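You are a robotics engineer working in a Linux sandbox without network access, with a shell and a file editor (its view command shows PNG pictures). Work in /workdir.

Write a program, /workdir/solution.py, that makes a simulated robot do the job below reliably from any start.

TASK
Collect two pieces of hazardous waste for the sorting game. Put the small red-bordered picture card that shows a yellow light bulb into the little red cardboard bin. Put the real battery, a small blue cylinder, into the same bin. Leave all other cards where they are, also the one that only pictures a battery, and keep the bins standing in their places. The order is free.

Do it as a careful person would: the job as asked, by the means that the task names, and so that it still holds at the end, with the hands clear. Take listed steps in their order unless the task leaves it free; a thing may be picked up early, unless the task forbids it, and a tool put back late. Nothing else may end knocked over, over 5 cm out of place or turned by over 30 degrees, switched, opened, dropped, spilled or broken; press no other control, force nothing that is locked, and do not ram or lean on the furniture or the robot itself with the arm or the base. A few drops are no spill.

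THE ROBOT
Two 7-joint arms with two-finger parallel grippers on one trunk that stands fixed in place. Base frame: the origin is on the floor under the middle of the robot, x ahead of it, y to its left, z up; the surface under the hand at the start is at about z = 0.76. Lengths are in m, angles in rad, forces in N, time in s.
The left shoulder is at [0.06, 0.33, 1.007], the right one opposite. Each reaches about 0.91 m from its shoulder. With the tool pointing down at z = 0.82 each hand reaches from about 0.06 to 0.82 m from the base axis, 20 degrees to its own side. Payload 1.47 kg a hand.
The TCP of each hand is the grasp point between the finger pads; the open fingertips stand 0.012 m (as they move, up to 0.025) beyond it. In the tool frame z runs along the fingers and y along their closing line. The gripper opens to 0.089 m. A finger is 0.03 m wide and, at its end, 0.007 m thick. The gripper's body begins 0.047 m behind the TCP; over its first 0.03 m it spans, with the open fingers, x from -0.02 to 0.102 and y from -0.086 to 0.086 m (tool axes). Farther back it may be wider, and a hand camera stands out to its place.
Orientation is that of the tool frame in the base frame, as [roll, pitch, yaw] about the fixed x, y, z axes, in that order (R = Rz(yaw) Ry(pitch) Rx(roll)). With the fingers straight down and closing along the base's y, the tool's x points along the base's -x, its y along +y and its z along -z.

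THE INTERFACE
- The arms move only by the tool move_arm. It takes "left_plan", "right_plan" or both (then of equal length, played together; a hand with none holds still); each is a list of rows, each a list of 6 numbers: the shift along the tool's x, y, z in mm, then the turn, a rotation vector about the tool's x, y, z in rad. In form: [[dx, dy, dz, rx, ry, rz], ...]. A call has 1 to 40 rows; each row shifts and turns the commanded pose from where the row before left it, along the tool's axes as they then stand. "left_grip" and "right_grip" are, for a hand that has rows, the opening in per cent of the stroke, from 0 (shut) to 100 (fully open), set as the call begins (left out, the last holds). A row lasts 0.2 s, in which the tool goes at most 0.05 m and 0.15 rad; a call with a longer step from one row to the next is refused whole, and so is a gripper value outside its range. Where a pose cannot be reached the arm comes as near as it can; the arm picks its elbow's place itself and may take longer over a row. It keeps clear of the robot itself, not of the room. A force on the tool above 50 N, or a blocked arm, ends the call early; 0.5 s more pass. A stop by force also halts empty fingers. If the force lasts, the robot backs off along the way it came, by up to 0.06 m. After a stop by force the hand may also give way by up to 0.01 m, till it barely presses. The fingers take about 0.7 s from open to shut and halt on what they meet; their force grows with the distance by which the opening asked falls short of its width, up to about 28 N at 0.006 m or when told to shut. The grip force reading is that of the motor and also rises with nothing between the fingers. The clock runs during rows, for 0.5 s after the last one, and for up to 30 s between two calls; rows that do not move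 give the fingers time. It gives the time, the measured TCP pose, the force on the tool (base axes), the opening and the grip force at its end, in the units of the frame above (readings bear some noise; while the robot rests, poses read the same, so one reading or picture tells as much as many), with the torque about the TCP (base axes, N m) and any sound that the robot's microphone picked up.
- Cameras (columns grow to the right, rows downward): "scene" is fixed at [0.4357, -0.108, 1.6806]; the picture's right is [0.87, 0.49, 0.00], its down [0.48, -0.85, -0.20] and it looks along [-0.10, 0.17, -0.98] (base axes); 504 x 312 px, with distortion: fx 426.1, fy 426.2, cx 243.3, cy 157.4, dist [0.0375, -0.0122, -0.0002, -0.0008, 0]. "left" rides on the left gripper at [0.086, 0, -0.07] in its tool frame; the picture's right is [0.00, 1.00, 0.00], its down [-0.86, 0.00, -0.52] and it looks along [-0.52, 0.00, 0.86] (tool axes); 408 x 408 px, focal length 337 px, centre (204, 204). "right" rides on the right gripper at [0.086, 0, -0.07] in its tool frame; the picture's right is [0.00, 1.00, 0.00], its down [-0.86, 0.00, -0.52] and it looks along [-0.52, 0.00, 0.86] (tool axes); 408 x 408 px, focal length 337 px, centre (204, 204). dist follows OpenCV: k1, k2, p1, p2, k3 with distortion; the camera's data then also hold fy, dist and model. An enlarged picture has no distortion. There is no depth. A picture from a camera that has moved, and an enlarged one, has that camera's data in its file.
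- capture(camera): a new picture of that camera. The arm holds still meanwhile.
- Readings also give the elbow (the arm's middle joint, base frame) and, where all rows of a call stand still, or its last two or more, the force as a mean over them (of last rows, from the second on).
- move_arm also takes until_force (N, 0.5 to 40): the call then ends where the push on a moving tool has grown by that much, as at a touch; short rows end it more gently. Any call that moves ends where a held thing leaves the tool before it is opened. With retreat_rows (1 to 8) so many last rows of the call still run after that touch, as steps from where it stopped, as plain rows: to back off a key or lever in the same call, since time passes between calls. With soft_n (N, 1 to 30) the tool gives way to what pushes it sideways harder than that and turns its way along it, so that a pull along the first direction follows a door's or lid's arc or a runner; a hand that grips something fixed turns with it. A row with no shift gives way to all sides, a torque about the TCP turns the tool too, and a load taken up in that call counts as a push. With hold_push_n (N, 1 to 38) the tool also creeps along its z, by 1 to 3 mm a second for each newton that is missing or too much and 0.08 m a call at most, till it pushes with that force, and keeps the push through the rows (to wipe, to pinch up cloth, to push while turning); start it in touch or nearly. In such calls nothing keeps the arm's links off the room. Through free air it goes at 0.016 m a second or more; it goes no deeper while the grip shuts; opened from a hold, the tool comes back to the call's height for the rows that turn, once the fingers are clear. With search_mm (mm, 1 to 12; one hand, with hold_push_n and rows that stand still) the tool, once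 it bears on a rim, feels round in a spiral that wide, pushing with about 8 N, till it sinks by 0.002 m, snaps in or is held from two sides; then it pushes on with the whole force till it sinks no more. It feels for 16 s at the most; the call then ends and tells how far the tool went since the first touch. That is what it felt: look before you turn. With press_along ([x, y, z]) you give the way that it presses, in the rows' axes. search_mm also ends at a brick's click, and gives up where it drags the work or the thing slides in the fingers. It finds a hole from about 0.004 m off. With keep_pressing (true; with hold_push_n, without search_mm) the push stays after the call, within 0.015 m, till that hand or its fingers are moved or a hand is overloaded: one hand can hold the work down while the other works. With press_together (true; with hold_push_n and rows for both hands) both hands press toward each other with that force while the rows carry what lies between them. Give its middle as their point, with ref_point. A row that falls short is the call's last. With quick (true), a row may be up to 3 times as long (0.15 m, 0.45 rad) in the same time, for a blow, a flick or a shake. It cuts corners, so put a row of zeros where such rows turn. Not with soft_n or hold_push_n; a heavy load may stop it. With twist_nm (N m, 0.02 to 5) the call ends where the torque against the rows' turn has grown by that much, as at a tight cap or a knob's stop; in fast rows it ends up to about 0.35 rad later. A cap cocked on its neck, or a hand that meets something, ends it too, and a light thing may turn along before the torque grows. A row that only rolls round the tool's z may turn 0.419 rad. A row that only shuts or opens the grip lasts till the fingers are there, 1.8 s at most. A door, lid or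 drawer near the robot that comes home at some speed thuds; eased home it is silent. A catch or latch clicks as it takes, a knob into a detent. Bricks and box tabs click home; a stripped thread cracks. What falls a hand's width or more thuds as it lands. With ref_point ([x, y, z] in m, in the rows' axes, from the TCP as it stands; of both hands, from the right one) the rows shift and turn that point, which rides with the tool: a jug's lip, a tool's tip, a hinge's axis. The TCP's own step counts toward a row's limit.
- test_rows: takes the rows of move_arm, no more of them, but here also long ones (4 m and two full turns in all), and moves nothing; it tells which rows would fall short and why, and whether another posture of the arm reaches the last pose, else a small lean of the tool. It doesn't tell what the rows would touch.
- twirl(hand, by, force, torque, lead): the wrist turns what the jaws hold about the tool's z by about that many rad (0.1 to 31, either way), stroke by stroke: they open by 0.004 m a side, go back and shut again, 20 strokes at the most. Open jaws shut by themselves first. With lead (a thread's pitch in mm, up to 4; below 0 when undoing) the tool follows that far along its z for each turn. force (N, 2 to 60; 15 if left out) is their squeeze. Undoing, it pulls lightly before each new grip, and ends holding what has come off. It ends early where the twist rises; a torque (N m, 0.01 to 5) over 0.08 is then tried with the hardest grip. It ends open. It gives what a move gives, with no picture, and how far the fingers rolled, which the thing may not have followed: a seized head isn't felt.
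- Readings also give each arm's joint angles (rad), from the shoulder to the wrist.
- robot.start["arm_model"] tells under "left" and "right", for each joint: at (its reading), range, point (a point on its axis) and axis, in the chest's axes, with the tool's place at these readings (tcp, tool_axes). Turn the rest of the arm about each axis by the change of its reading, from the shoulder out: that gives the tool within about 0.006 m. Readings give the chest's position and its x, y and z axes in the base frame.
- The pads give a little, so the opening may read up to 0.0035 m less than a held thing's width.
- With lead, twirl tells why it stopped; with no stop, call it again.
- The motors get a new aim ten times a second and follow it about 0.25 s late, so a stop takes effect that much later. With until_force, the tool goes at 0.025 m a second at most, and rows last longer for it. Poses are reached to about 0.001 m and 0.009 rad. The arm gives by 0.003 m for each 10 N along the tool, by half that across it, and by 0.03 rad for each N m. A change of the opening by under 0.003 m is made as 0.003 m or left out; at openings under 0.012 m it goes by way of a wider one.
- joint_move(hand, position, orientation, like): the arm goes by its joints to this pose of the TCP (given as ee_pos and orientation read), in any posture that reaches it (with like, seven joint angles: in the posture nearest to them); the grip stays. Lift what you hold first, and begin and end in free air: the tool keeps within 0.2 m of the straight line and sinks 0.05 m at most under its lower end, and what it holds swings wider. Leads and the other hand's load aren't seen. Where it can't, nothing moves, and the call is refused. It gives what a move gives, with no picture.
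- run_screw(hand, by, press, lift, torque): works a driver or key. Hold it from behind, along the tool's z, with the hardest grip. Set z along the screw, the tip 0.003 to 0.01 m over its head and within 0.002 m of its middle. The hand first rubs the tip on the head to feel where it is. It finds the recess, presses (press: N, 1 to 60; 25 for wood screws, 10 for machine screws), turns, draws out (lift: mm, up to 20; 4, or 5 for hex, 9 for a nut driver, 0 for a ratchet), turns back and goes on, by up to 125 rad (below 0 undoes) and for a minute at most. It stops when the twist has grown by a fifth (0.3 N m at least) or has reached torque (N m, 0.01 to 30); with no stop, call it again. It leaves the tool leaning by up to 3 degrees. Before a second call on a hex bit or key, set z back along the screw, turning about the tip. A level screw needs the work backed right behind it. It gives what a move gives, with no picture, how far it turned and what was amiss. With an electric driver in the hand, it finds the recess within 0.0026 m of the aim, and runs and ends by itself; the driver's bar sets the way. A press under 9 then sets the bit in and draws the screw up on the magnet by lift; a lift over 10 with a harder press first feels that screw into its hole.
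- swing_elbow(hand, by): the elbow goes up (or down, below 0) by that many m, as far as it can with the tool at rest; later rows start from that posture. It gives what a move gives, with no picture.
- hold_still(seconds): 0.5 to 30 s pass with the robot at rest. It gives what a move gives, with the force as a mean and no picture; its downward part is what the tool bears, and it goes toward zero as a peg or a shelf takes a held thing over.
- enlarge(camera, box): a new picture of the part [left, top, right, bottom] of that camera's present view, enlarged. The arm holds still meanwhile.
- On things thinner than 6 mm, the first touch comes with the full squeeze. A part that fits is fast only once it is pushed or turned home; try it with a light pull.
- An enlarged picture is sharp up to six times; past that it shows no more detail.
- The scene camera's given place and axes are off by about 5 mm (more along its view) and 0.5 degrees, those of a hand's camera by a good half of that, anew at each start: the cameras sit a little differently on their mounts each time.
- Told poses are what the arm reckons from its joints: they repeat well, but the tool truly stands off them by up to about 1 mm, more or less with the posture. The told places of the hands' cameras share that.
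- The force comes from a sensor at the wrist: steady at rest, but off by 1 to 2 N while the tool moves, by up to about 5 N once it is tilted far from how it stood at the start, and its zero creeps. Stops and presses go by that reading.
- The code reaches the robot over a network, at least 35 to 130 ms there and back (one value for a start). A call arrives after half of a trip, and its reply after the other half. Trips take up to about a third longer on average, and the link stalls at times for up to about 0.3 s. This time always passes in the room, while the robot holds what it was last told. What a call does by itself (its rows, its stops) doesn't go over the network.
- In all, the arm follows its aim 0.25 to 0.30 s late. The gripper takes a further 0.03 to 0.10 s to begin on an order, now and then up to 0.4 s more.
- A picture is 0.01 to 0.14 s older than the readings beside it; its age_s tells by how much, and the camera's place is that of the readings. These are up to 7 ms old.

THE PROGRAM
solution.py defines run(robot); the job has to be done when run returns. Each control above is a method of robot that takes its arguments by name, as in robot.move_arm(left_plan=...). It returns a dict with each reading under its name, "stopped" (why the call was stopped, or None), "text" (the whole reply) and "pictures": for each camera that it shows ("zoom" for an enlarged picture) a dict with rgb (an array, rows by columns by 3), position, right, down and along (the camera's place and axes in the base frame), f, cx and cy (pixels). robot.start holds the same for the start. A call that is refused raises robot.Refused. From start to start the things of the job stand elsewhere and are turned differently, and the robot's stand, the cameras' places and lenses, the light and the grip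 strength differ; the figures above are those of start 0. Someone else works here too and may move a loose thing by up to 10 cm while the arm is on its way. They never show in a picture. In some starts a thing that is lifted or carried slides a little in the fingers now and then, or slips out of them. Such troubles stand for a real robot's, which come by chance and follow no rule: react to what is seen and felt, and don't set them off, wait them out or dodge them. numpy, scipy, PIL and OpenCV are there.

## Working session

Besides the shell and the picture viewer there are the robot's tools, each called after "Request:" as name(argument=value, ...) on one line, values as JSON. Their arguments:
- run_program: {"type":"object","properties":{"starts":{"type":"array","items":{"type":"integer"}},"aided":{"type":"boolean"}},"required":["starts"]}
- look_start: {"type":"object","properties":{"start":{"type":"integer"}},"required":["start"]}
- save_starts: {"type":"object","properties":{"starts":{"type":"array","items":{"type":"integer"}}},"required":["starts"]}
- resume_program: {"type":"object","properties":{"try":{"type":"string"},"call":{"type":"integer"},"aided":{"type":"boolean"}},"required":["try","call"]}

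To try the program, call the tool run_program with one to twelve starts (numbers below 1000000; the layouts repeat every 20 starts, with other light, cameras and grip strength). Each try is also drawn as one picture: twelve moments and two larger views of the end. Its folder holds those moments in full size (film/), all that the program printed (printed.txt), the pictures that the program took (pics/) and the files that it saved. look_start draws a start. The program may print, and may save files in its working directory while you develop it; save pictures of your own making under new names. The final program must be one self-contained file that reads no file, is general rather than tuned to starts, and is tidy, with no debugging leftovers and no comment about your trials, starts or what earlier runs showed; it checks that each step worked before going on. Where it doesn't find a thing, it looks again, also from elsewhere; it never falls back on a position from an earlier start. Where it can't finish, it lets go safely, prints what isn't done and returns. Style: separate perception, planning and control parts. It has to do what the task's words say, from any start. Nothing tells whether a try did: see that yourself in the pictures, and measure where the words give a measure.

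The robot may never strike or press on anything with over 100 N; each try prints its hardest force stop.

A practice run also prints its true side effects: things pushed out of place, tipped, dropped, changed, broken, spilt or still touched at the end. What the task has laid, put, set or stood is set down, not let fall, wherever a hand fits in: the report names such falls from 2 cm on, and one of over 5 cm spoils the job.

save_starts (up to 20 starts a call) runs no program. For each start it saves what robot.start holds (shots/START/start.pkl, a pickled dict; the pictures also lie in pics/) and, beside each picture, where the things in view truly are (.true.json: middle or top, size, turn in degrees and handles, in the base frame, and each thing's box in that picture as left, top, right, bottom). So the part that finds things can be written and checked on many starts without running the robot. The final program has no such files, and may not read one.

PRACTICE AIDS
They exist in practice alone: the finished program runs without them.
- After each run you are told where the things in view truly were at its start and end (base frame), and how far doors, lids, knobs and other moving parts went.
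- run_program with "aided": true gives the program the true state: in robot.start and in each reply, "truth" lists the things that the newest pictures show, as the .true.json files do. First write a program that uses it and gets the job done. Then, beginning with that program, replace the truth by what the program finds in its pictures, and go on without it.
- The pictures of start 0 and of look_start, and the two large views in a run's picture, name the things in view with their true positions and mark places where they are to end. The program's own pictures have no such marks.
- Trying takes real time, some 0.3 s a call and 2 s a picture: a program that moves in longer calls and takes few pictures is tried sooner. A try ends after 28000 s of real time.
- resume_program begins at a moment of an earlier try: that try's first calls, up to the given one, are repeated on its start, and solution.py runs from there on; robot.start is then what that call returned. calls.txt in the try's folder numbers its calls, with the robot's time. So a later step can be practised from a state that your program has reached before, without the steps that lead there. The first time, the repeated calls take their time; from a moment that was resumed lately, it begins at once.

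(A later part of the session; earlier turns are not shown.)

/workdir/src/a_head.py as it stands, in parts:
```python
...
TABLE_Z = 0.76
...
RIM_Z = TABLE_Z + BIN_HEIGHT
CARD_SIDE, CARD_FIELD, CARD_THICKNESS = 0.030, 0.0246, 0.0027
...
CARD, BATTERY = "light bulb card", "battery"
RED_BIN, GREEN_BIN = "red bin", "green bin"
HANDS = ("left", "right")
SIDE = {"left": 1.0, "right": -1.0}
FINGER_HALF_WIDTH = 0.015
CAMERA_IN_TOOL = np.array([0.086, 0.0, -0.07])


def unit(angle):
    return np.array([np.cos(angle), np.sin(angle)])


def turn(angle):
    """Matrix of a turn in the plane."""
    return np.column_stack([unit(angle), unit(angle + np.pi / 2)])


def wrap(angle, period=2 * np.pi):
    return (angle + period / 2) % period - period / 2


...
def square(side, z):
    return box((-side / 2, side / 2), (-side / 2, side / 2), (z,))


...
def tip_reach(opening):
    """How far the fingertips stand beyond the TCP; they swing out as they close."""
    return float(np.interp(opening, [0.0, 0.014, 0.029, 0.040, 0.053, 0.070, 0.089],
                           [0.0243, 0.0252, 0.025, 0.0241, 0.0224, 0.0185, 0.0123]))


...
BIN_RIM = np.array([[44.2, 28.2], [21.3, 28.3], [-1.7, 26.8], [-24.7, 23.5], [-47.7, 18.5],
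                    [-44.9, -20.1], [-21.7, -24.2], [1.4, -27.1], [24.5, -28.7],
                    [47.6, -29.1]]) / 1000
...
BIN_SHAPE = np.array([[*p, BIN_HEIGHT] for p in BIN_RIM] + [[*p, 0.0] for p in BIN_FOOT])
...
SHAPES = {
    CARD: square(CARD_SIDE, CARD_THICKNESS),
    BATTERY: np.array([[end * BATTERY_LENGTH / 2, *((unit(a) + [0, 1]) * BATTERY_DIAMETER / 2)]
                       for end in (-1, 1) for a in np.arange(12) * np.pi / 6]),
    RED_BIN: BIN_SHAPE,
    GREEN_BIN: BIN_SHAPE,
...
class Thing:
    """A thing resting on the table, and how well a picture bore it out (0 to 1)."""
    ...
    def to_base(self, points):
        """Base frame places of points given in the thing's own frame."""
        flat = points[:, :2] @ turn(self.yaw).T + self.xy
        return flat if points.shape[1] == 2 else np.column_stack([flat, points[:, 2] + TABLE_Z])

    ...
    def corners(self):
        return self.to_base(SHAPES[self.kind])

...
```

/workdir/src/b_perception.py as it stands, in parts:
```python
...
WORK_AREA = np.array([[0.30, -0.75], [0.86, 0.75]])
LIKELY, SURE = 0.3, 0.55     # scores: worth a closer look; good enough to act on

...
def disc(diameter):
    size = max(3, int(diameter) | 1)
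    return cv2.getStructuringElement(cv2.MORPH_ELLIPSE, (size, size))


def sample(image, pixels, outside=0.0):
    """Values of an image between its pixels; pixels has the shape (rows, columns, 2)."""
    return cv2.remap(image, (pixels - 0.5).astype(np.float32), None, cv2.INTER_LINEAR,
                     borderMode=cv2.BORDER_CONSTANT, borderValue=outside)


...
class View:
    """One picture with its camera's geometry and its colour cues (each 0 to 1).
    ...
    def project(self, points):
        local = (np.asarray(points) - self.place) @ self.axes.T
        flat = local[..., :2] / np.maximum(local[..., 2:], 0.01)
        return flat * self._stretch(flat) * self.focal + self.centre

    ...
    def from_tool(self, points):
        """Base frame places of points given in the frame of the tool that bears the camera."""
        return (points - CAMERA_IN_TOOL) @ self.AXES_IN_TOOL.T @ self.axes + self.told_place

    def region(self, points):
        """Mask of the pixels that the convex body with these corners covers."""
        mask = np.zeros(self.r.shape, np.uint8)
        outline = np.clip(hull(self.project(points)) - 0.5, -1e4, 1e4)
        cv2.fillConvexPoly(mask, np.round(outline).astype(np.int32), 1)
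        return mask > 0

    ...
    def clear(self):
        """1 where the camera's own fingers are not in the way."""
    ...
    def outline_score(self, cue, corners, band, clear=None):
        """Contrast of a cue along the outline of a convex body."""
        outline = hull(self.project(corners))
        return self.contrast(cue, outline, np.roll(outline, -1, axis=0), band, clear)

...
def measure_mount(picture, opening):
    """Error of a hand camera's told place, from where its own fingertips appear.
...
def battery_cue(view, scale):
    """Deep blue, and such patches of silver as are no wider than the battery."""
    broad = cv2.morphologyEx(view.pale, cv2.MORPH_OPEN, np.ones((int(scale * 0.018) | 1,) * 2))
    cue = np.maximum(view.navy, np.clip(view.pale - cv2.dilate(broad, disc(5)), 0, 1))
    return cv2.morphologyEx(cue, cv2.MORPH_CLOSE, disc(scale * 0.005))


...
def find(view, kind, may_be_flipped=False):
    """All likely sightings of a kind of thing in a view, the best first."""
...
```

```bash
cd /workdir; sed -i 's/^LIKELY, SURE = 0.3, 0.55 /LIKELY, SURE = 0.22, 0.5 /' src/b_perception.py; cat >> src/b_perception.py <<'E'
def in_plain_view(view, thing, bins):
    """Whether the place of a thing is in the picture and behind neither finger nor bin."""
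    free = view.clear.copy()
    for other in bins:
        free[view.region(other.corners)] = 0
    middle = thing.corners.mean(0)
    points = np.array([middle + (thing.corners - middle) * share for share in (0.3, 0.6, 0.9)])
    return sample(free, view.project(points)).mean() > 0.85


def held_offset(view, kind):
    """How far ahead of the fingers' middle, away from the camera, a held thing sits.

    None if it doesn't show between the fingers.
    """
    tip = tip_reach(view.opening)

    def between_fingers(shape, ahead):
        return view.from_tool(shape * [1, 1, -1] + [-ahead, 0, tip + TIP_LIFT[kind]])

    if kind == CARD:
        shape, cue = square(CARD_FIELD, CARD_THICKNESS), np.maximum(view.pale, view.yellow)
    else:
        middle = between_fingers(SHAPES[kind], 0.0).mean(0)
        shape, cue = SHAPES[kind], battery_cue(view, view.scale(middle[:2], middle[2]))
    score, ahead = max((view.outline_score(cue, between_fingers(shape, ahead), 12), ahead)
                       for ahead in np.arange(-0.025, 0.025, 0.0005))
    return ahead if score > LIKELY else None


def shows_in_bin(view, container, kind):
    """Whether the card's pale field or the battery's blue shows within a bin's rim."""
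    mouth = container.to_base(BIN_SHAPE[:len(BIN_RIM)] * [0.94, 0.9, 1])
    cue = np.maximum(view.pale, view.yellow) if kind == CARD else view.navy
    scale = view.scale(container.xy)
    mask = ((cue * view.clear > 0.5) & view.region(mouth)).astype(np.uint8)
    mask = cv2.morphologyEx(mask, cv2.MORPH_CLOSE, disc(scale * 0.003))
    mask = cv2.morphologyEx(mask, cv2.MORPH_OPEN, disc(scale * 0.004))
    return mask.sum() / scale ** 2 > (170e-6 if kind == CARD else 80e-6)


class TableMap:
    """Where bare table top has been seen, on a grid over the work area."""
    CELL = 0.005

    def __init__(self):
        xs, ys = (np.arange(low, high, self.CELL) for low, high in WORK_AREA.T)
        self.points = np.stack(np.meshgrid(xs, ys, [TABLE_Z], indexing="ij"), -1)[:, :, 0]
        self.bare = np.zeros(self.points.shape[:2], bool)

    def add(self, view):
        self.bare |= sample(view.bare * view.clear, view.project(self.points)) > 0.5

    def open_places(self, radius):
        """Places with at least this much bare table all round, and how much each has."""
        padded = np.pad(self.bare, 1).astype(np.uint8)
        room = cv2.distanceTransform(padded, cv2.DIST_L2, 5)[1:-1:3, 1:-1:3] * self.CELL
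        return self.points[::3, ::3, :2][room >= radius], room[room >= radius]


E
python3 - <<'E'
s=open('/workdir/src/a_head.py').read()
s=s.replace('CAMERA_IN_TOOL = np.array([0.086, 0.0, -0.07])\n','CAMERA_IN_TOOL = np.array([0.086, 0.0, -0.07])\nTIP_LIFT = {CARD: 0.0, BATTERY: 0.002}     # fingertips above the underside of a held thing\n')
open('/workdir/src/a_head.py','w').write(s)
E
cat > src/c_planning.py <<'E'
# ----------------------------------------------------------------------------
# Planning
# ----------------------------------------------------------------------------

SHOULDER_X, SHOULDER_Y, SHOULDER_Z = 0.06, 0.33, 1.007
ARM_LENGTH, WRIST_OFFSET, WRIST_TO_TIPS = 0.637, 0.076, 0.272
WRIST_MARGIN = 0.3           # turn kept from where the last joint's range has its gap
KNUCKLE = 0.022              # a finger's thickness at the height of a bin's rim

# Heights of the fingertips.
TRAVEL_Z = RIM_Z + 0.025
LOOK_Z = TABLE_Z + 0.155
SURVEY_Z = TABLE_Z + 0.34

# Where the fingers go along the bin's axis, and how low. The battery is gripped across the
# bin, which is roomy enough for that only near its wide end and short of the knuckles.
BIN_STATION = {CARD: 0.002, BATTERY: 0.014}
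BIN_TIP_Z = {CARD: TABLE_Z + 0.0025, BATTERY: RIM_Z - 0.038}


def shoulder(hand):
    return np.array([SHOULDER_X, SIDE[hand] * SHOULDER_Y])


def bearing(hand, xy):
    offset = xy - shoulder(hand)
    return np.arctan2(offset[1], offset[0])


def nearer_hand(xy):
    return "left" if xy[1] > 0 else "right"


def tool_axes(yaw, lean=(0.0, 0.0)):
    """Tool pointing down, its camera looking along yaw, its tips swung out by lean (x, y)."""
    tilt = Rotation.from_rotvec([lean[1], -lean[0], 0.0])
    return (tilt * Rotation.from_euler("z", yaw)).as_matrix() @ np.diag([-1.0, 1.0, -1.0])


@dataclass(frozen=True, eq=False)
class Stance:
    """Where a hand's fingertips stand over the table. The fingers close across yaw."""
    hand: str
    xy: np.ndarray
    yaw: float
    lean: tuple = (0.0, 0.0)

    @property
    def strain(self):
        """A cost that grows with the lean and near the ends of the arm's range."""
        stretch = np.linalg.norm(self.xy - shoulder(self.hand))
        twist = abs(abs(self.yaw - bearing(self.hand, self.xy)) - np.pi)
        return (30 * np.linalg.norm(self.lean) + 5 * max(0.0, stretch - 0.62)
                + max(0.0, twist - 2.5))


def stance_at(hand, xy, yaw, top_z=TRAVEL_Z, pitch=0.0, roll=0.0):
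    """The most upright stance that the arm reaches up to top_z, or None.

    pitch and roll limit the lean along and across yaw.
    """
    outward = bearing(hand, xy)
    twist = (SIDE[hand] * (yaw - outward)) % (2 * np.pi)
    if not WRIST_MARGIN < twist < 2 * np.pi - WRIST_MARGIN:
        return None
    limits = np.array([pitch, roll])
    reach = WRIST_OFFSET + np.sqrt(ARM_LENGTH ** 2 - (top_z + WRIST_TO_TIPS - SHOULDER_Z) ** 2)
    for amount in np.arange(0, 0.6, 0.02):
        lean = turn(yaw) @ np.clip(amount * unit(outward - yaw), -limits, limits)
        if np.linalg.norm(xy - WRIST_TO_TIPS * np.sin(lean) - shoulder(hand)) < reach:
            return Stance(hand, xy, outward + SIDE[hand] * twist, tuple(lean))
    return None


def parking_stance(hand):
    return Stance(hand, np.array([0.34, SIDE[hand] * 0.52]), SIDE[hand] * 1.6)


def survey_stances():
    """Pairs of stances from which the two hand cameras see the table, the usual one first."""
    for x, y, yaw in ((0.44, 0.22, 0.0), (0.60, 0.20, np.pi), (0.50, 0.42, 1.0),
                      (0.56, 0.17, 0.1)):
        yield [Stance(hand, np.array([x, SIDE[hand] * y]), SIDE[hand] * yaw) for hand in HANDS]


def clearance(points, obstacles):
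    return min((float(other.distance(points).min()) for other in obstacles), default=1.0)


def sight_blocked(xy, yaw, bins, depth):
    """Whether a bin stands within depth of a place on the camera's side."""
    return clearance(xy - np.linspace(0.02, depth, 6)[:, None] * unit(yaw), bins) < 0.008


def plan_look(hands, xy, yaws, bins, avoid=None):
    """A stance at LOOK_Z whose camera looks steeply down on xy, not along the yaw to avoid."""
    options = []
    for hand, step in itertools.product(hands, range(16)):
        yaw = yaws[hand] + step * np.pi / 8
        for setback in (0.0, 0.05, 0.1, 0.15):
            stance = stance_at(hand, xy - setback * unit(bearing(hand, xy)), yaw, LOOK_Z, 0.1, 0.1)
            if stance:
                cost = (0.2 * stance.strain + 30 * setback + 0.3 * abs(stance.yaw - yaws[hand])
                        + 2 * hands.index(hand) + 3 * sight_blocked(xy, yaw, bins, 0.05)
                        + 3 * (avoid is not None and abs(wrap(yaw - avoid)) < 1.5))
                options.append((cost, stance))
                break
    return min(options, key=lambda option: option[0], default=(0, None))[1]


@dataclass(frozen=True, eq=False)
class Grasp:
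    stance: Stance
    span: float        # the thing's width between the fingers
    opening: float     # the opening on the way down
    square: bool       # held so that it can go into the bin


def finger_outline(xy, yaw, opening):
    """Points that cover what the fingers take up below the height of a bin's rim."""
    across = np.linspace(-1, 1, 21) * (opening / 2 + KNUCKLE)
    along = np.linspace(-1, 1, 7) * FINGER_HALF_WIDTH
    return np.array(list(itertools.product(along, across))) @ turn(yaw).T + xy


def plan_grasp(thing, obstacles, target, yaws, hands=HANDS):
    """The best grasp that stays clear of the obstacles, or None.

    A square grasp is taken wherever one fits. A skew one only serves to bring the thing
    out into the open.
    """
    period = np.pi / 2 if thing.kind == CARD else np.pi
    bins = [other for other in obstacles if other.kind in (RED_BIN, GREEN_BIN)]
    near = [other for other in obstacles if other.distance(thing.xy)[0] < 0.09]
    deliveries = {hand: plan_delivery(hand, thing.kind, 0.0, target, yaws[hand]) for hand in hands}
    options = []
    for skew in np.arange(24) * np.pi / 12:
        yaw = thing.yaw + skew
        is_square = abs(wrap(skew, period)) < 1e-6
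        span = float(np.ptp(thing.footprint @ unit(yaw + np.pi / 2)))
        for shift, spare in itertools.product((0, 0.004, -0.004, 0.008, -0.008, 0.012, -0.012),
                                              (0.013, 0.007)):
            xy = thing.xy + shift * unit(yaw)
            gap = clearance(finger_outline(xy, yaw, span + spare), near) if near else 1.0
            if gap < 0.001:
                continue
            for hand in hands:
                stance = stance_at(hand, xy, yaw, pitch=0.2, roll=0.03)
                if not stance:
                    continue
                delivery = deliveries[hand]
                cost = (stance.strain + (delivery.strain if delivery else 4.0)
                        + 0.25 * abs(stance.yaw - yaws[hand]) + 20 * (not is_square)
                        + 250 * abs(shift) - 150 * spare + 900 * max(0.0, 0.008 - gap)
                        + 2 * sight_blocked(thing.xy, yaw, bins, 0.075))
                options.append((cost, Grasp(stance, span, span + spare, is_square)))
            if gap > 0.008:
                break
    return min(options, key=lambda option: option[0], default=(0, None))[1]


def plan_delivery(hand, kind, ahead, target, yaw_now):
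    """The stance from which a held thing goes straight down into the bin, or None.

    ahead is how far the thing's middle sits ahead of the fingers' middle.
    """
    options = []
    for sign in (1, -1):
        if kind == CARD:
            yaw = target.yaw + sign * np.pi / 2
            local = [BIN_STATION[kind], -sign * ahead / 2]
            fits = abs(ahead) < 0.009
        else:
            yaw = target.yaw + (1 - sign) * np.pi / 2
            local = [min(BIN_STATION[kind], BIN_STATION[kind] + 0.002 - sign * ahead), 0.0005]
            fits = local[0] > BIN_STATION[kind] - 0.004
        may_lean = hand == nearer_hand(target.xy)
        stance = stance_at(hand, target.to_base(np.array([local]))[0], yaw,
                           pitch=0.12 if may_lean else 0.06, roll=0.04 if may_lean else 0.0)
        if fits and stance:
            cost = (stance.strain + 0.25 * abs(stance.yaw - yaw_now)
                    + 150 * (BIN_STATION[kind] - local[0]))
            options.append((cost, stance))
    return min(options, key=lambda option: option[0], default=(0, None))[1]


def plan_rest(start, table, obstacles, target):
    """A stance over open table where a held thing can wait for a new grasp, or None."""
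    places, room = table.open_places(0.03)
    for other in obstacles:
        room = np.minimum(room, other.distance(places))
    stretch = np.linalg.norm(places - shoulder(nearer_hand(target.xy)), axis=1)
    costs = (np.linalg.norm(places - start.xy, axis=1)
             + 0.7 * np.linalg.norm(places - target.xy, axis=1)
             + 15 * np.maximum(0, 0.07 - room) + 15 * np.maximum(0, stretch - 0.66))
    for index in np.argsort(costs):
        for change in (0.0, 0.7, -0.7):
            stance = stance_at(start.hand, places[index], start.yaw + change)
            if stance and room[index] >= 0.03:
                return stance
    return None


def plan_route(start, goal, table, avoided):
    """Stances that lead to the goal without carrying a thing over the avoided bins."""
    def cost(*corners):
        legs = list(zip(corners, corners[1:]))
        total = 0.0
        for a, b in legs:
            points = np.linspace(a, b, 20)
            nearness = sum(np.clip(1 - other.distance(points) / 0.05, 0, 1) for other in avoided)
            total += np.linalg.norm(b - a) * (1 + 12 * np.mean(nearness ** 2))
        return total

    direct = cost(start.xy, goal.xy)
    if direct < np.linalg.norm(goal.xy - start.xy) + 0.02:
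        return [goal]
    detours = [(cost(start.xy, via, goal.xy), via) for via in table.open_places(0.04)[0][::2]]
    for total, via in sorted(detours, key=lambda detour: detour[0]):
        if total > direct:
            break
        first, second = np.linalg.norm(via - start.xy), np.linalg.norm(goal.xy - via)
        yaw = start.yaw + (goal.yaw - start.yaw) * first / (first + second)
        stance = stance_at(goal.hand, via, yaw)
        if stance and abs(stance.yaw - yaw) < 0.1:
            return [stance, goal]
    return [goal]


E
cat > src/d_control.py <<'E'
# ----------------------------------------------------------------------------
# Control
# ----------------------------------------------------------------------------

STROKE = 0.0888
MAX_ROWS, ROW_TURN = 40, 0.13
FREE_STEP, CARRY_STEP, FEEL_STEP, TOUCH_STEP = 0.04, 0.025, 0.004, 0.001
TOUCH_FORCE = 3.0
SQUEEZE = {CARD: 0.0015, BATTERY: 0.015}    # opening asked short of the thing's width
RELEASE_GAP = {CARD: 0.0055, BATTERY: 0.0036}
ATTEMPTS = 8


class Setback(Exception):
    """A step didn't work out; the job may look again and retry."""


class Missing(Exception):
    """A thing is not to be seen from anywhere."""


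class Arms:
    """Moves the hands between stances, and keeps their newest readings."""

    def __init__(self, robot):
        self.robot = robot
        self.reading = robot.start
        self.aim = {hand: self._measured(hand) for hand in HANDS}

    def _measured(self, hand):
        axes = Rotation.from_euler("xyz", self.reading[f"{hand}_orientation"]).as_matrix()
        return np.array(self.reading[f"{hand}_ee_pos"], float), axes

    def opening(self, hand):
        return float(self.reading[f"{hand}_width"])

    def tips(self, hand):
        position, axes = self.aim[hand]
        return position + axes[:, 2] * tip_reach(self.opening(hand))

    def stance(self, hand):
        """The present stance, its yaw counted the way the last joint is wound."""
        axes, xy = self.aim[hand][1], self.tips(hand)[:2]
        wound = bearing(hand, xy) + SIDE[hand] * (self.reading[f"{hand}_joint angles"][6] + np.pi)
        yaw = np.arctan2(-axes[1, 0] - axes[0, 1], axes[1, 1] - axes[0, 0])
        return Stance(hand, xy, wound + wrap(yaw - wound), tuple(np.arcsin(axes[:2, 2])))

    def yaws(self):
        return {hand: self.stance(hand).yaw for hand in HANDS}

    def grips(self, hand, span):
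        """Whether the fingers press on something of about this width."""
        return (abs(self.opening(hand) - span) < 0.004
                and self.reading[f"{hand}_grip_force"] > 1.2)

    def _send(self, poses, opening=None, **options):
        """Play lists of poses, one for each moving hand; returns why it stopped, if it did."""
        for hand, path in poses.items():
            rows = []
            for position, axes in path:
                last_position, last_axes = self.aim[hand]
                shift = last_axes.T @ (position - last_position) * 1000
                twist = Rotation.from_matrix(last_axes.T @ axes).as_rotvec()
                rows.append([float(value) for value in (*shift, *twist)])
                self.aim[hand] = position, axes
            options[f"{hand}_plan"] = rows
            if opening is not None:
                options[f"{hand}_grip"] = float(np.clip(100 * opening / STROKE, 0, 100))
        try:
            self.reading = self.robot.move_arm(**options)
            stopped = self.reading["stopped"]
        except self.robot.Refused as refusal:
            stopped = f"refused: {refusal}"
        for hand in poses:
            (aim, aim_axes), (position, axes) = self.aim[hand], self._measured(hand)
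            twist = Rotation.from_matrix(aim_axes.T @ axes).as_rotvec()
            if np.linalg.norm(position - aim) > 0.006 or np.linalg.norm(twist) > 0.05:
                stopped = stopped or "the arm fell short"
            trust = 1.0 if stopped else 0.25
            self.aim[hand] = (aim + trust * (position - aim),
                              aim_axes @ Rotation.from_rotvec(trust * twist).as_matrix())
        return stopped

    def _row_count(self, stance, z, step):
        now = self.stance(stance.hand)
        distance = np.linalg.norm(np.append(stance.xy, z) - self.tips(stance.hand))
        angle = abs(stance.yaw - now.yaw) + np.linalg.norm(np.subtract(stance.lean, now.lean))
        return int(np.ceil(max(distance / step, angle / ROW_TURN, 1)))

    def _line(self, stance, z, count, opening):
        """Poses on the straight way to a stance with the fingertips at height z."""
        now, start = self.stance(stance.hand), self.aim[stance.hand][0]
        reach = tip_reach(self.opening(stance.hand) if opening is None else opening)
        end = np.append(stance.xy, z) - tool_axes(stance.yaw, stance.lean)[:, 2] * reach
        states = np.linspace([*start, now.yaw, *now.lean], [*end, stance.yaw, *stance.lean],
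                             count + 1)[1:]
        return [(state[:3], tool_axes(state[3], state[4:])) for state in states]

    def move(self, stances, z, step=FREE_STEP, opening=None):
        """Go straight through free air to one stance for each moving hand."""
        count = max(self._row_count(stance, z, step) for stance in stances)
        lines = {stance.hand: self._line(stance, z, count, opening) for stance in stances}
        for first in range(0, count, MAX_ROWS):
            part = {hand: line[first:first + MAX_ROWS] for hand, line in lines.items()}
            stopped = self._send(part, opening)
            if stopped:
                raise Setback(f"a move ended early ({stopped})")

    def rise(self, hand, z, step=CARRY_STEP):
        """Go straight up to height z, unless the fingertips are there already."""
        if self.tips(hand)[2] < z - 0.003:
            self.move([self.stance(hand)], z, step)

    def feel_down(self, stance, z, step=FEEL_STEP):
        """Go slowly to height z, stopping at a touch; returns the height reached."""
        for _ in range(2):
            count = min(self._row_count(stance, z, step), MAX_ROWS)
            before = self.tips(stance.hand)[2]
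            stopped = self._send({stance.hand: self._line(stance, z, count, None)},
                                 until_force=TOUCH_FORCE)
            reached = self.tips(stance.hand)[2]
            if not stopped or reached < z + 0.008 or before - reached < 0.002:
                break
        return reached

    def set_opening(self, hand, opening):
        self._send({hand: [self.aim[hand]] * 2}, opening)


class Eyes:
    """Takes pictures, and keeps what they have shown."""

    def __init__(self, robot, arms):
        self.robot, self.arms = robot, arms
        self.mounts = {hand: (np.zeros(3), SURE) for hand in HANDS}
        self.table = TableMap()
        self.known = {}
        self.card_may_be_flipped = False

    def view_of(self, camera, picture):
        if camera not in HANDS:
            return View(picture)
        opening = self.arms.opening(camera)
        if opening > STROKE - 0.002:
            self.mounts[camera] = max(self.mounts[camera], measure_mount(picture, opening),
                                      key=lambda fit: fit[1])
        view = View(picture, opening, self.mounts[camera][0])
        self.table.add(view)
        return view

    def look(self, camera):
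        """A new view; the places of the bins are brought up to date from it."""
        view = self.view_of(camera, self.robot.capture(camera=camera)["pictures"][camera])
        for kind in (RED_BIN, GREEN_BIN):
            seen = self.sightings([view], kind)
            if seen and seen[0].score > (SURE if kind in self.known else LIKELY):
                if camera in HANDS or kind not in self.known:
                    self.known[kind] = seen[0]
        return view

    def sightings(self, views, kind):
        found = [thing for view in views for thing in find(view, kind, self.card_may_be_flipped)]
        return sorted(found, key=lambda thing: -thing.score)

    def bins(self, but=None):
        return [self.known[kind] for kind in (RED_BIN, GREEN_BIN)
                if kind in self.known and kind != but]

    def obstacles(self, but):
        return [thing for kind, thing in self.known.items() if kind != but]


class Job:
    def __init__(self, robot):
        self.robot = robot
        self.arms = Arms(robot)
        self.eyes = Eyes(robot, self.arms)
        self.load = None        # kind and grasp of the thing in hand
        self.done = set()

    # Getting about

    def park(self, hands):
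        stances = [parking_stance(hand) for hand in hands]
        stances = [stance for stance in stances
                   if np.linalg.norm(self.arms.stance(stance.hand).xy - stance.xy) > 0.02]
        for stance in stances:
            self.arms.rise(stance.hand, TRAVEL_Z)
        if stances:
            self.arms.move(stances, SURVEY_Z - 0.05)

    def go(self, stance, z, opening=None):
        """Bring one hand to a stance above the bins, with the other out of its way."""
        self.park([hand for hand in HANDS if hand != stance.hand])
        self.arms.rise(stance.hand, TRAVEL_Z)
        if not self.load:
            self.arms.move([stance], z, opening=opening)
            return
        start = self.arms.stance(stance.hand)
        for corner in plan_route(start, stance, self.eyes.table, self.eyes.bins(but=RED_BIN)):
            self.arms.move([corner], z, CARRY_STEP)
            self.check_load()

    # Finding things

    def survey(self, stances):
        for hand in HANDS:
            self.arms.rise(hand, TRAVEL_Z)
        self.park([hand for hand in HANDS if SIDE[hand] * self.arms.tips(hand)[1] < 0.05])
        self.arms.move(stances, SURVEY_Z, opening=STROKE)
        return [self.eyes.look(hand) for hand in HANDS]

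    def first_look(self):
        views = [self.eyes.view_of(hand, self.robot.start["pictures"][hand]) for hand in HANDS]
        views += self.survey(next(survey_stances()))
        for kind in SHAPES:
            seen = self.eyes.sightings(views, kind)
            if seen:
                self.eyes.known[kind] = seen[0]

    def leads(self, kind):
        """Places where a thing may be: where it was last, then what ever new views suggest."""
        if kind in self.eyes.known:
            yield self.eyes.known[kind].xy
        if self.load:
            return
        for stances in survey_stances():
            for thing in self.eyes.sightings(self.survey(stances), kind)[:2]:
                yield thing.xy
        self.park(HANDS)
        for thing in self.eyes.sightings([self.eyes.look("scene")], kind)[:2]:
            yield thing.xy

    def look_closely(self, kind, xy, hand):
        """A sure sighting near xy with its view, from up to three sides; else None, None."""
        hands = [hand] if self.load else sorted(HANDS, key=lambda other: other != hand)
        avoid = None
        for _ in range(3):
            stance = plan_look(hands, xy, self.arms.yaws(), self.eyes.bins(but=kind), avoid)
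            if not stance:
                break
            self.go(stance, LOOK_Z, None if self.load else STROKE)
            view = self.eyes.look(stance.hand)
            seen = self.eyes.sightings([view], kind)
            if seen and seen[0].score > SURE and in_plain_view(view, seen[0], []):
                self.eyes.known[kind] = seen[0]
                return seen[0], view
            if seen and np.linalg.norm(seen[0].xy - xy) > 0.02:
                xy = seen[0].xy
            elif avoid is None:
                avoid = stance.yaw
            else:
                break
        return None, None

    def locate(self, kind, hand=None):
        for xy in self.leads(kind):
            thing, view = self.look_closely(kind, xy, hand or nearer_hand(xy))
            if thing:
                return thing, view
        if self.load:
            raise Setback(f"the {kind} is no longer where it was")
        self.eyes.known.pop(kind, None)
        raise Missing(f"the {kind} is nowhere to be seen")

    def is_in_bin(self, kind, hand=None):
        container, view = self.locate(RED_BIN, hand)
        return shows_in_bin(view, container, kind)

    # Picking up

    def grasp_for(self, thing, hands=HANDS):
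        return plan_grasp(thing, self.eyes.obstacles(but=thing.kind), self.eyes.known[RED_BIN],
                          self.arms.yaws(), hands)

    def look_again(self, thing, hand):
        """The thing as the hand on its way down sees it; a setback if it has gone."""
        view = self.eyes.look(hand)
        if not in_plain_view(view, thing, self.eyes.bins()):
            return thing
        seen = self.eyes.sightings([view], thing.kind)
        period = np.pi / 2 if thing.kind == CARD else np.pi
        if seen:
            self.eyes.known[thing.kind] = seen[0]
            change = wrap(seen[0].yaw - thing.yaw, period)
            if np.linalg.norm(seen[0].xy - thing.xy) < 0.007 and abs(change) < 0.2:
                return replace(seen[0], yaw=thing.yaw + change) if seen[0].score > SURE else thing
        raise Setback(f"the {thing.kind} has moved")

    def pick(self, kind):
        rough = self.grasp_for(self.eyes.known[kind]) if kind in self.eyes.known else None
        thing, _ = self.locate(kind, rough.stance.hand if rough else None)
        grasp = self.grasp_for(thing)
        if not grasp:
            raise Setback(f"no hand can get at the {kind}")
        stance, hand = grasp.stance, grasp.stance.hand
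        self.go(stance, TRAVEL_Z, grasp.opening)
        self.arms.set_opening(hand, grasp.opening)

        corner_drop = FINGER_HALF_WIDTH * np.linalg.norm(stance.lean)
        for z in (TABLE_Z + 0.024, TABLE_Z + 0.006 + corner_drop):
            seen = self.look_again(thing, hand)
            stance = replace(stance, xy=stance.xy + seen.xy - thing.xy,
                             yaw=stance.yaw + seen.yaw - thing.yaw)
            thing = seen
            if self.arms.feel_down(stance, z) > z + 0.003:
                raise Setback(f"the fingers met something on the way down to the {kind}")
        self.look_again(thing, hand)

        floor = self.arms.feel_down(stance, TABLE_Z - 0.005, TOUCH_STEP)
        swing = tip_reach(grasp.span) - tip_reach(grasp.opening)
        lift = max(TIP_LIFT[kind] - corner_drop, 0.0) + swing - 0.0005
        self.arms.move([stance], floor + lift)
        self.arms.set_opening(hand, grasp.span - SQUEEZE[kind])
        if not self.arms.grips(hand, grasp.span):
            self.arms.set_opening(hand, grasp.opening)
            raise Setback(f"the fingers didn't close on the {kind}")
        self.load = kind, grasp
        self.eyes.card_may_be_flipped |= kind == CARD
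        self.arms.rise(hand, TRAVEL_Z, 0.012)
        self.check_load()

    # Putting down

    def check_load(self):
        kind, grasp = self.load
        if not self.arms.grips(grasp.stance.hand, grasp.span):
            raise Setback(f"the {kind} slipped out")

    def release(self, gap):
        """Open the fingers a little and draw them straight up."""
        kind, grasp = self.load
        stance = self.arms.stance(grasp.stance.hand)
        self.arms.set_opening(stance.hand, grasp.span + gap)
        if self.arms.grips(stance.hand, grasp.span):
            self.arms.set_opening(stance.hand, grasp.span + gap + 0.001)
        self.load = None
        self.eyes.known[kind] = Thing(kind, stance.xy, stance.yaw)
        self.arms.rise(stance.hand, TRAVEL_Z, 0.012)

    def put_in_bin(self):
        """Set the held thing down in the red bin; False if this grasp can't do that."""
        kind, grasp = self.load
        hand = grasp.stance.hand
        for _ in range(7):
            before = self.eyes.known[RED_BIN]
            ahead = held_offset(self.eyes.look(hand), kind) or 0.0
            target, now = self.eyes.known[RED_BIN], self.arms.stance(hand)
            stance = plan_delivery(hand, kind, ahead, target, now.yaw)
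            if not stance:
                return False
            arrived = np.linalg.norm(stance.xy - now.xy) < 0.004 and abs(stance.yaw - now.yaw) < 0.1
            if not arrived:
                self.go(stance, TRAVEL_Z)
            elif target is before:
                self.locate(RED_BIN, hand)
            else:
                self.arms.move([stance], TRAVEL_Z - 0.008, CARRY_STEP)
                reached = self.arms.feel_down(stance, BIN_TIP_Z[kind])
                self.check_load()
                if reached < BIN_TIP_Z[kind] + 0.01:
                    self.release(RELEASE_GAP[kind])
                    return True
                self.arms.rise(hand, TRAVEL_Z, 0.012)
        return False

    def put_on_table(self):
        """Set the held thing down in the open, within reach of the hand nearer the bin."""
        kind, grasp = self.load
        stance = plan_rest(self.arms.stance(grasp.stance.hand), self.eyes.table,
                           self.eyes.obstacles(but=kind), self.eyes.known[RED_BIN]) or grasp.stance
        self.go(stance, TRAVEL_Z)
        if self.arms.feel_down(stance, TABLE_Z + 0.008) < TABLE_Z + 0.01:
            self.arms.feel_down(stance, TABLE_Z - 0.003, TOUCH_STEP)
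        self.check_load()
        if self.arms.tips(stance.hand)[2] > TABLE_Z + 0.025:
            raise Setback(f"something is in the way of the {kind} on the table")
        self.release(0.008)

    # The job

    def recover(self):
        """After a setback: note a lost load, and bring the fingers up clear of the bins."""
        for hand in HANDS:
            for _ in range(3):
                if self.load and self.load[1].stance.hand == hand:
                    kind, grasp = self.load
                    if not self.arms.grips(hand, grasp.span):
                        stance = self.arms.stance(hand)
                        self.eyes.known[kind] = Thing(kind, stance.xy, stance.yaw)
                        self.load = None
                try:
                    self.arms.rise(hand, TRAVEL_Z, 0.012)
                    break
                except Setback as setback:
                    print(f"Setback: {setback}")

    def advance(self, kind):
        """Bring a thing one step on; True once it is seen in the red bin."""
        if RED_BIN not in self.eyes.known:
            self.locate(RED_BIN)
        if self.load:
            self.put_on_table()
        last = self.eyes.known.get(kind)
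        if last and self.eyes.known[RED_BIN].distance(last.xy)[0] < 0.02 and self.is_in_bin(kind):
            return True
        self.pick(kind)
        grasp = self.load[1]
        if grasp.square and self.put_in_bin():
            return self.is_in_bin(kind, grasp.stance.hand)
        self.put_on_table()
        return False

    def collect(self, kind):
        for _ in range(ATTEMPTS):
            try:
                if self.advance(kind):
                    self.done.add(kind)
                    self.eyes.known.pop(kind, None)
                    return
            except Setback as setback:
                print(f"Setback: {setback}")
                self.recover()
            except Missing as missing:
                print(f"Giving up: {missing}")
                return

    def withdraw(self):
        """Set down whatever is still in hand, and take both hands clear."""
        for _ in range(3):
            try:
                if self.load:
                    self.put_on_table()
                self.park(HANDS)
                return
            except Setback as setback:
                print(f"Setback: {setback}")
                self.recover()


def run(robot):
    job = Job(robot)
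    try:
        job.first_look()
    except Setback as setback:
        print(f"Setback: {setback}")
    for kind in (CARD, BATTERY):
        job.collect(kind)
    job.withdraw()
    for kind in (CARD, BATTERY):
        print(f"The {kind} is in the red bin." if kind in job.done
              else f"Not done: the {kind} is not in the red bin.")
E
cat > dev/debug_tail.py <<'E'


# ---- development logging ----
import pickle as _pk
_run = run
_log = open('log.txt', 'w') if __name__ != 'sol' else None
def _L(*a): print(*a, file=_log, flush=True)
_T = {}
_N = {CARD:'light bulb card',BATTERY:'aa battery',RED_BIN:'red hazardous waste bin',GREEN_BIN:'green recycling bin'}
class _R:
    def __init__(s, r): s.r = r; s.start = r.start; s.Refused = r.Refused; s.n = 0
    def __getattr__(s, name):
        def f(**k):
            o = getattr(s.r, name)(**k); s.n += 1
            if name == 'move_arm':
                for h in HANDS:
                    if h + '_plan' in k:
                        _L(s.n, 't', o['clock'], h, len(k[h+'_plan']), 'g', round(k.get(h+'_grip', -1), 1), o[h+'_ee_pos'], 'yaw', round(np.degrees(wrap(o[h+'_orientation'][2]-np.pi))), 'j7', o[h+'_joint angles'][6], 'w', o[h+'_width'], o[h+'_grip_force'], 'F', o[h+'_force'], (o['stopped'] or '')[:110], o.get('sound', ''), o.get('heard', ''))
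            else:
                _T.clear(); _T.update({t['name']: t for t in o.get('truth', [])})
                _L(s.n, name, k, [(t['name'][:3], t['centre'], t['yaw'], t['tilt']) for t in o.get('truth', []) if t['name'] in list(_N.values())[:3]])
            return o
        return f
def run(robot):
    r = _R(robot); G = globals()
    f0, h0, v0, s0 = find, held_offset, Eyes.view_of, shows_in_bin
    def f1(view, kind, *a):
        out = f0(view, kind, *a); t = _T.get(_N[kind])
        for o in out:
            e = ''
            if t: e = 'ERR %.1f %.1f %.1f' % (*((o.xy - t['centre'][:2]) * 1000) @ turn(np.arctan2(view.axes[2][1], view.axes[2][0])), np.degrees(wrap(o.yaw - np.radians(t['yaw'] - (90 if 'bin' in kind else 0)), {CARD: np.pi/2, BATTERY: np.pi}.get(kind, 2*np.pi))))
            _L('    see', kind.replace(' ', '_'), o.xy.round(4), round(np.degrees(o.yaw)), 'score %.2f camz %.2f' % (o.score, view.place[2]), e)
        return out
    def h1(view, kind):
        o = h0(view, kind); _L('    held', kind, o); return o
    def s1(*a):
        o = s0(*a); _L('    in bin', a[2], o); return o
    def v1(self, camera, picture):
        v = v0(self, camera, picture)
        _pk.dump(({k: x for k, x in picture.items()}, v.opening, self.mounts.get(camera, [np.zeros(3)])[0], dict(_T)), open('v%03d_%s.pkl' % (r.n, camera), 'wb'))
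        if v.opening and v.opening > .086:
            m, sc = measure_mount(picture, v.opening); _L('    mount', camera, (m * 1000).round(1), round(sc, 2))
        return v
    G['find'], G['held_offset'], Eyes.view_of, G['shows_in_bin'] = f1, h1, v1, s1
    try: _run(r)
    finally: G['find'], G['held_offset'], Eyes.view_of, G['shows_in_bin'] = f0, h0, v0, s0
E
cat > build.sh <<'E'
cd /workdir; cat src/a_head.py src/b_perception.py src/c_planning.py src/d_control.py > dev/sol.py
cp dev/sol.py solution.py; [ "$1" = debug ] && cat dev/debug_tail.py >> solution.py; [ -n "$2" ] && cat $2 >> solution.py; python3 -m py_compile solution.py
E
sh build.sh debug
```

```text
(no output)
```

Request:
run_program(starts=[0,3,18], aided=true)

```text
start 0: the program ran to its end; ended at 77 s after 51 calls; force stops 0; side effects: none; picture: runs/007_start0/film.png
truly, at the start (base frame, m): light bulb card middle [0.54, -0.072, 0.761], turned -46.0 degrees; red hazardous waste bin middle [0.422, -0.085, 0.785], turned 150.0 degrees; aa battery middle [0.54, 0.181, 0.767], turned -20.0 degrees; green recycling bin middle [0.599, 0.1, 0.785], turned -90.0 degrees
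truly, at the end (base frame, m): light bulb card middle [0.425, -0.085, 0.763], turned -30.0 degrees; red hazardous waste bin middle [0.422, -0.085, 0.785], turned 150.0 degrees; aa battery middle [0.429, -0.078, 0.772], turned 60.0 degrees
The light bulb card is in the red bin.
The battery is in the red bin.

start 3: the program ran to its end; ended at 136 s after 93 calls; force stops 0; side effects: none; picture: runs/007_start3/film.png
truly, at the start (base frame, m): light bulb card middle [0.521, -0.334, 0.761], turned 147.0 degrees; red hazardous waste bin middle [0.51, 0.108, 0.785], turned 87.0 degrees; aa battery middle [0.662, 0.173, 0.767], turned -32.0 degrees; green recycling bin middle [0.649, 0.1, 0.785], turned -90.0 degrees
truly, at the end (base frame, m): light bulb card middle [0.511, 0.105, 0.763], turned 87.0 degrees; red hazardous waste bin middle [0.51, 0.107, 0.785], turned 87.0 degrees; aa battery middle [0.525, 0.106, 0.772], turned 177.0 degrees
Setback: a move ended early (stopped in row 7 (right hand): the held thing left the tool; the commanded pose is now the measured one)
Setback: the battery slipped out
The light bulb card is in the red bin.
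The battery is in the red bin.

start 18: the program ran to its end; ended at 107 s after 71 calls; force stops 0; side effects: none; picture: runs/007_start18/film.png
truly, at the start (base frame, m): light bulb card middle [0.583, -0.071, 0.761], turned 101.0 degrees; red hazardous waste bin middle [0.668, -0.259, 0.785], turned 52.0 degrees; aa battery middle [0.664, 0.192, 0.767], turned -100.0 degrees; green recycling bin middle [0.649, 0.05, 0.785], turned -90.0 degrees
truly, at the end (base frame, m): light bulb card middle [0.667, -0.262, 0.763], turned 52.0 degrees; red hazardous waste bin middle [0.668, -0.259, 0.785], turned 52.0 degrees; aa battery middle [0.675, -0.266, 0.772], turned -39.0 degrees
The light bulb card is in the red bin.
The battery is in the red bin.
```

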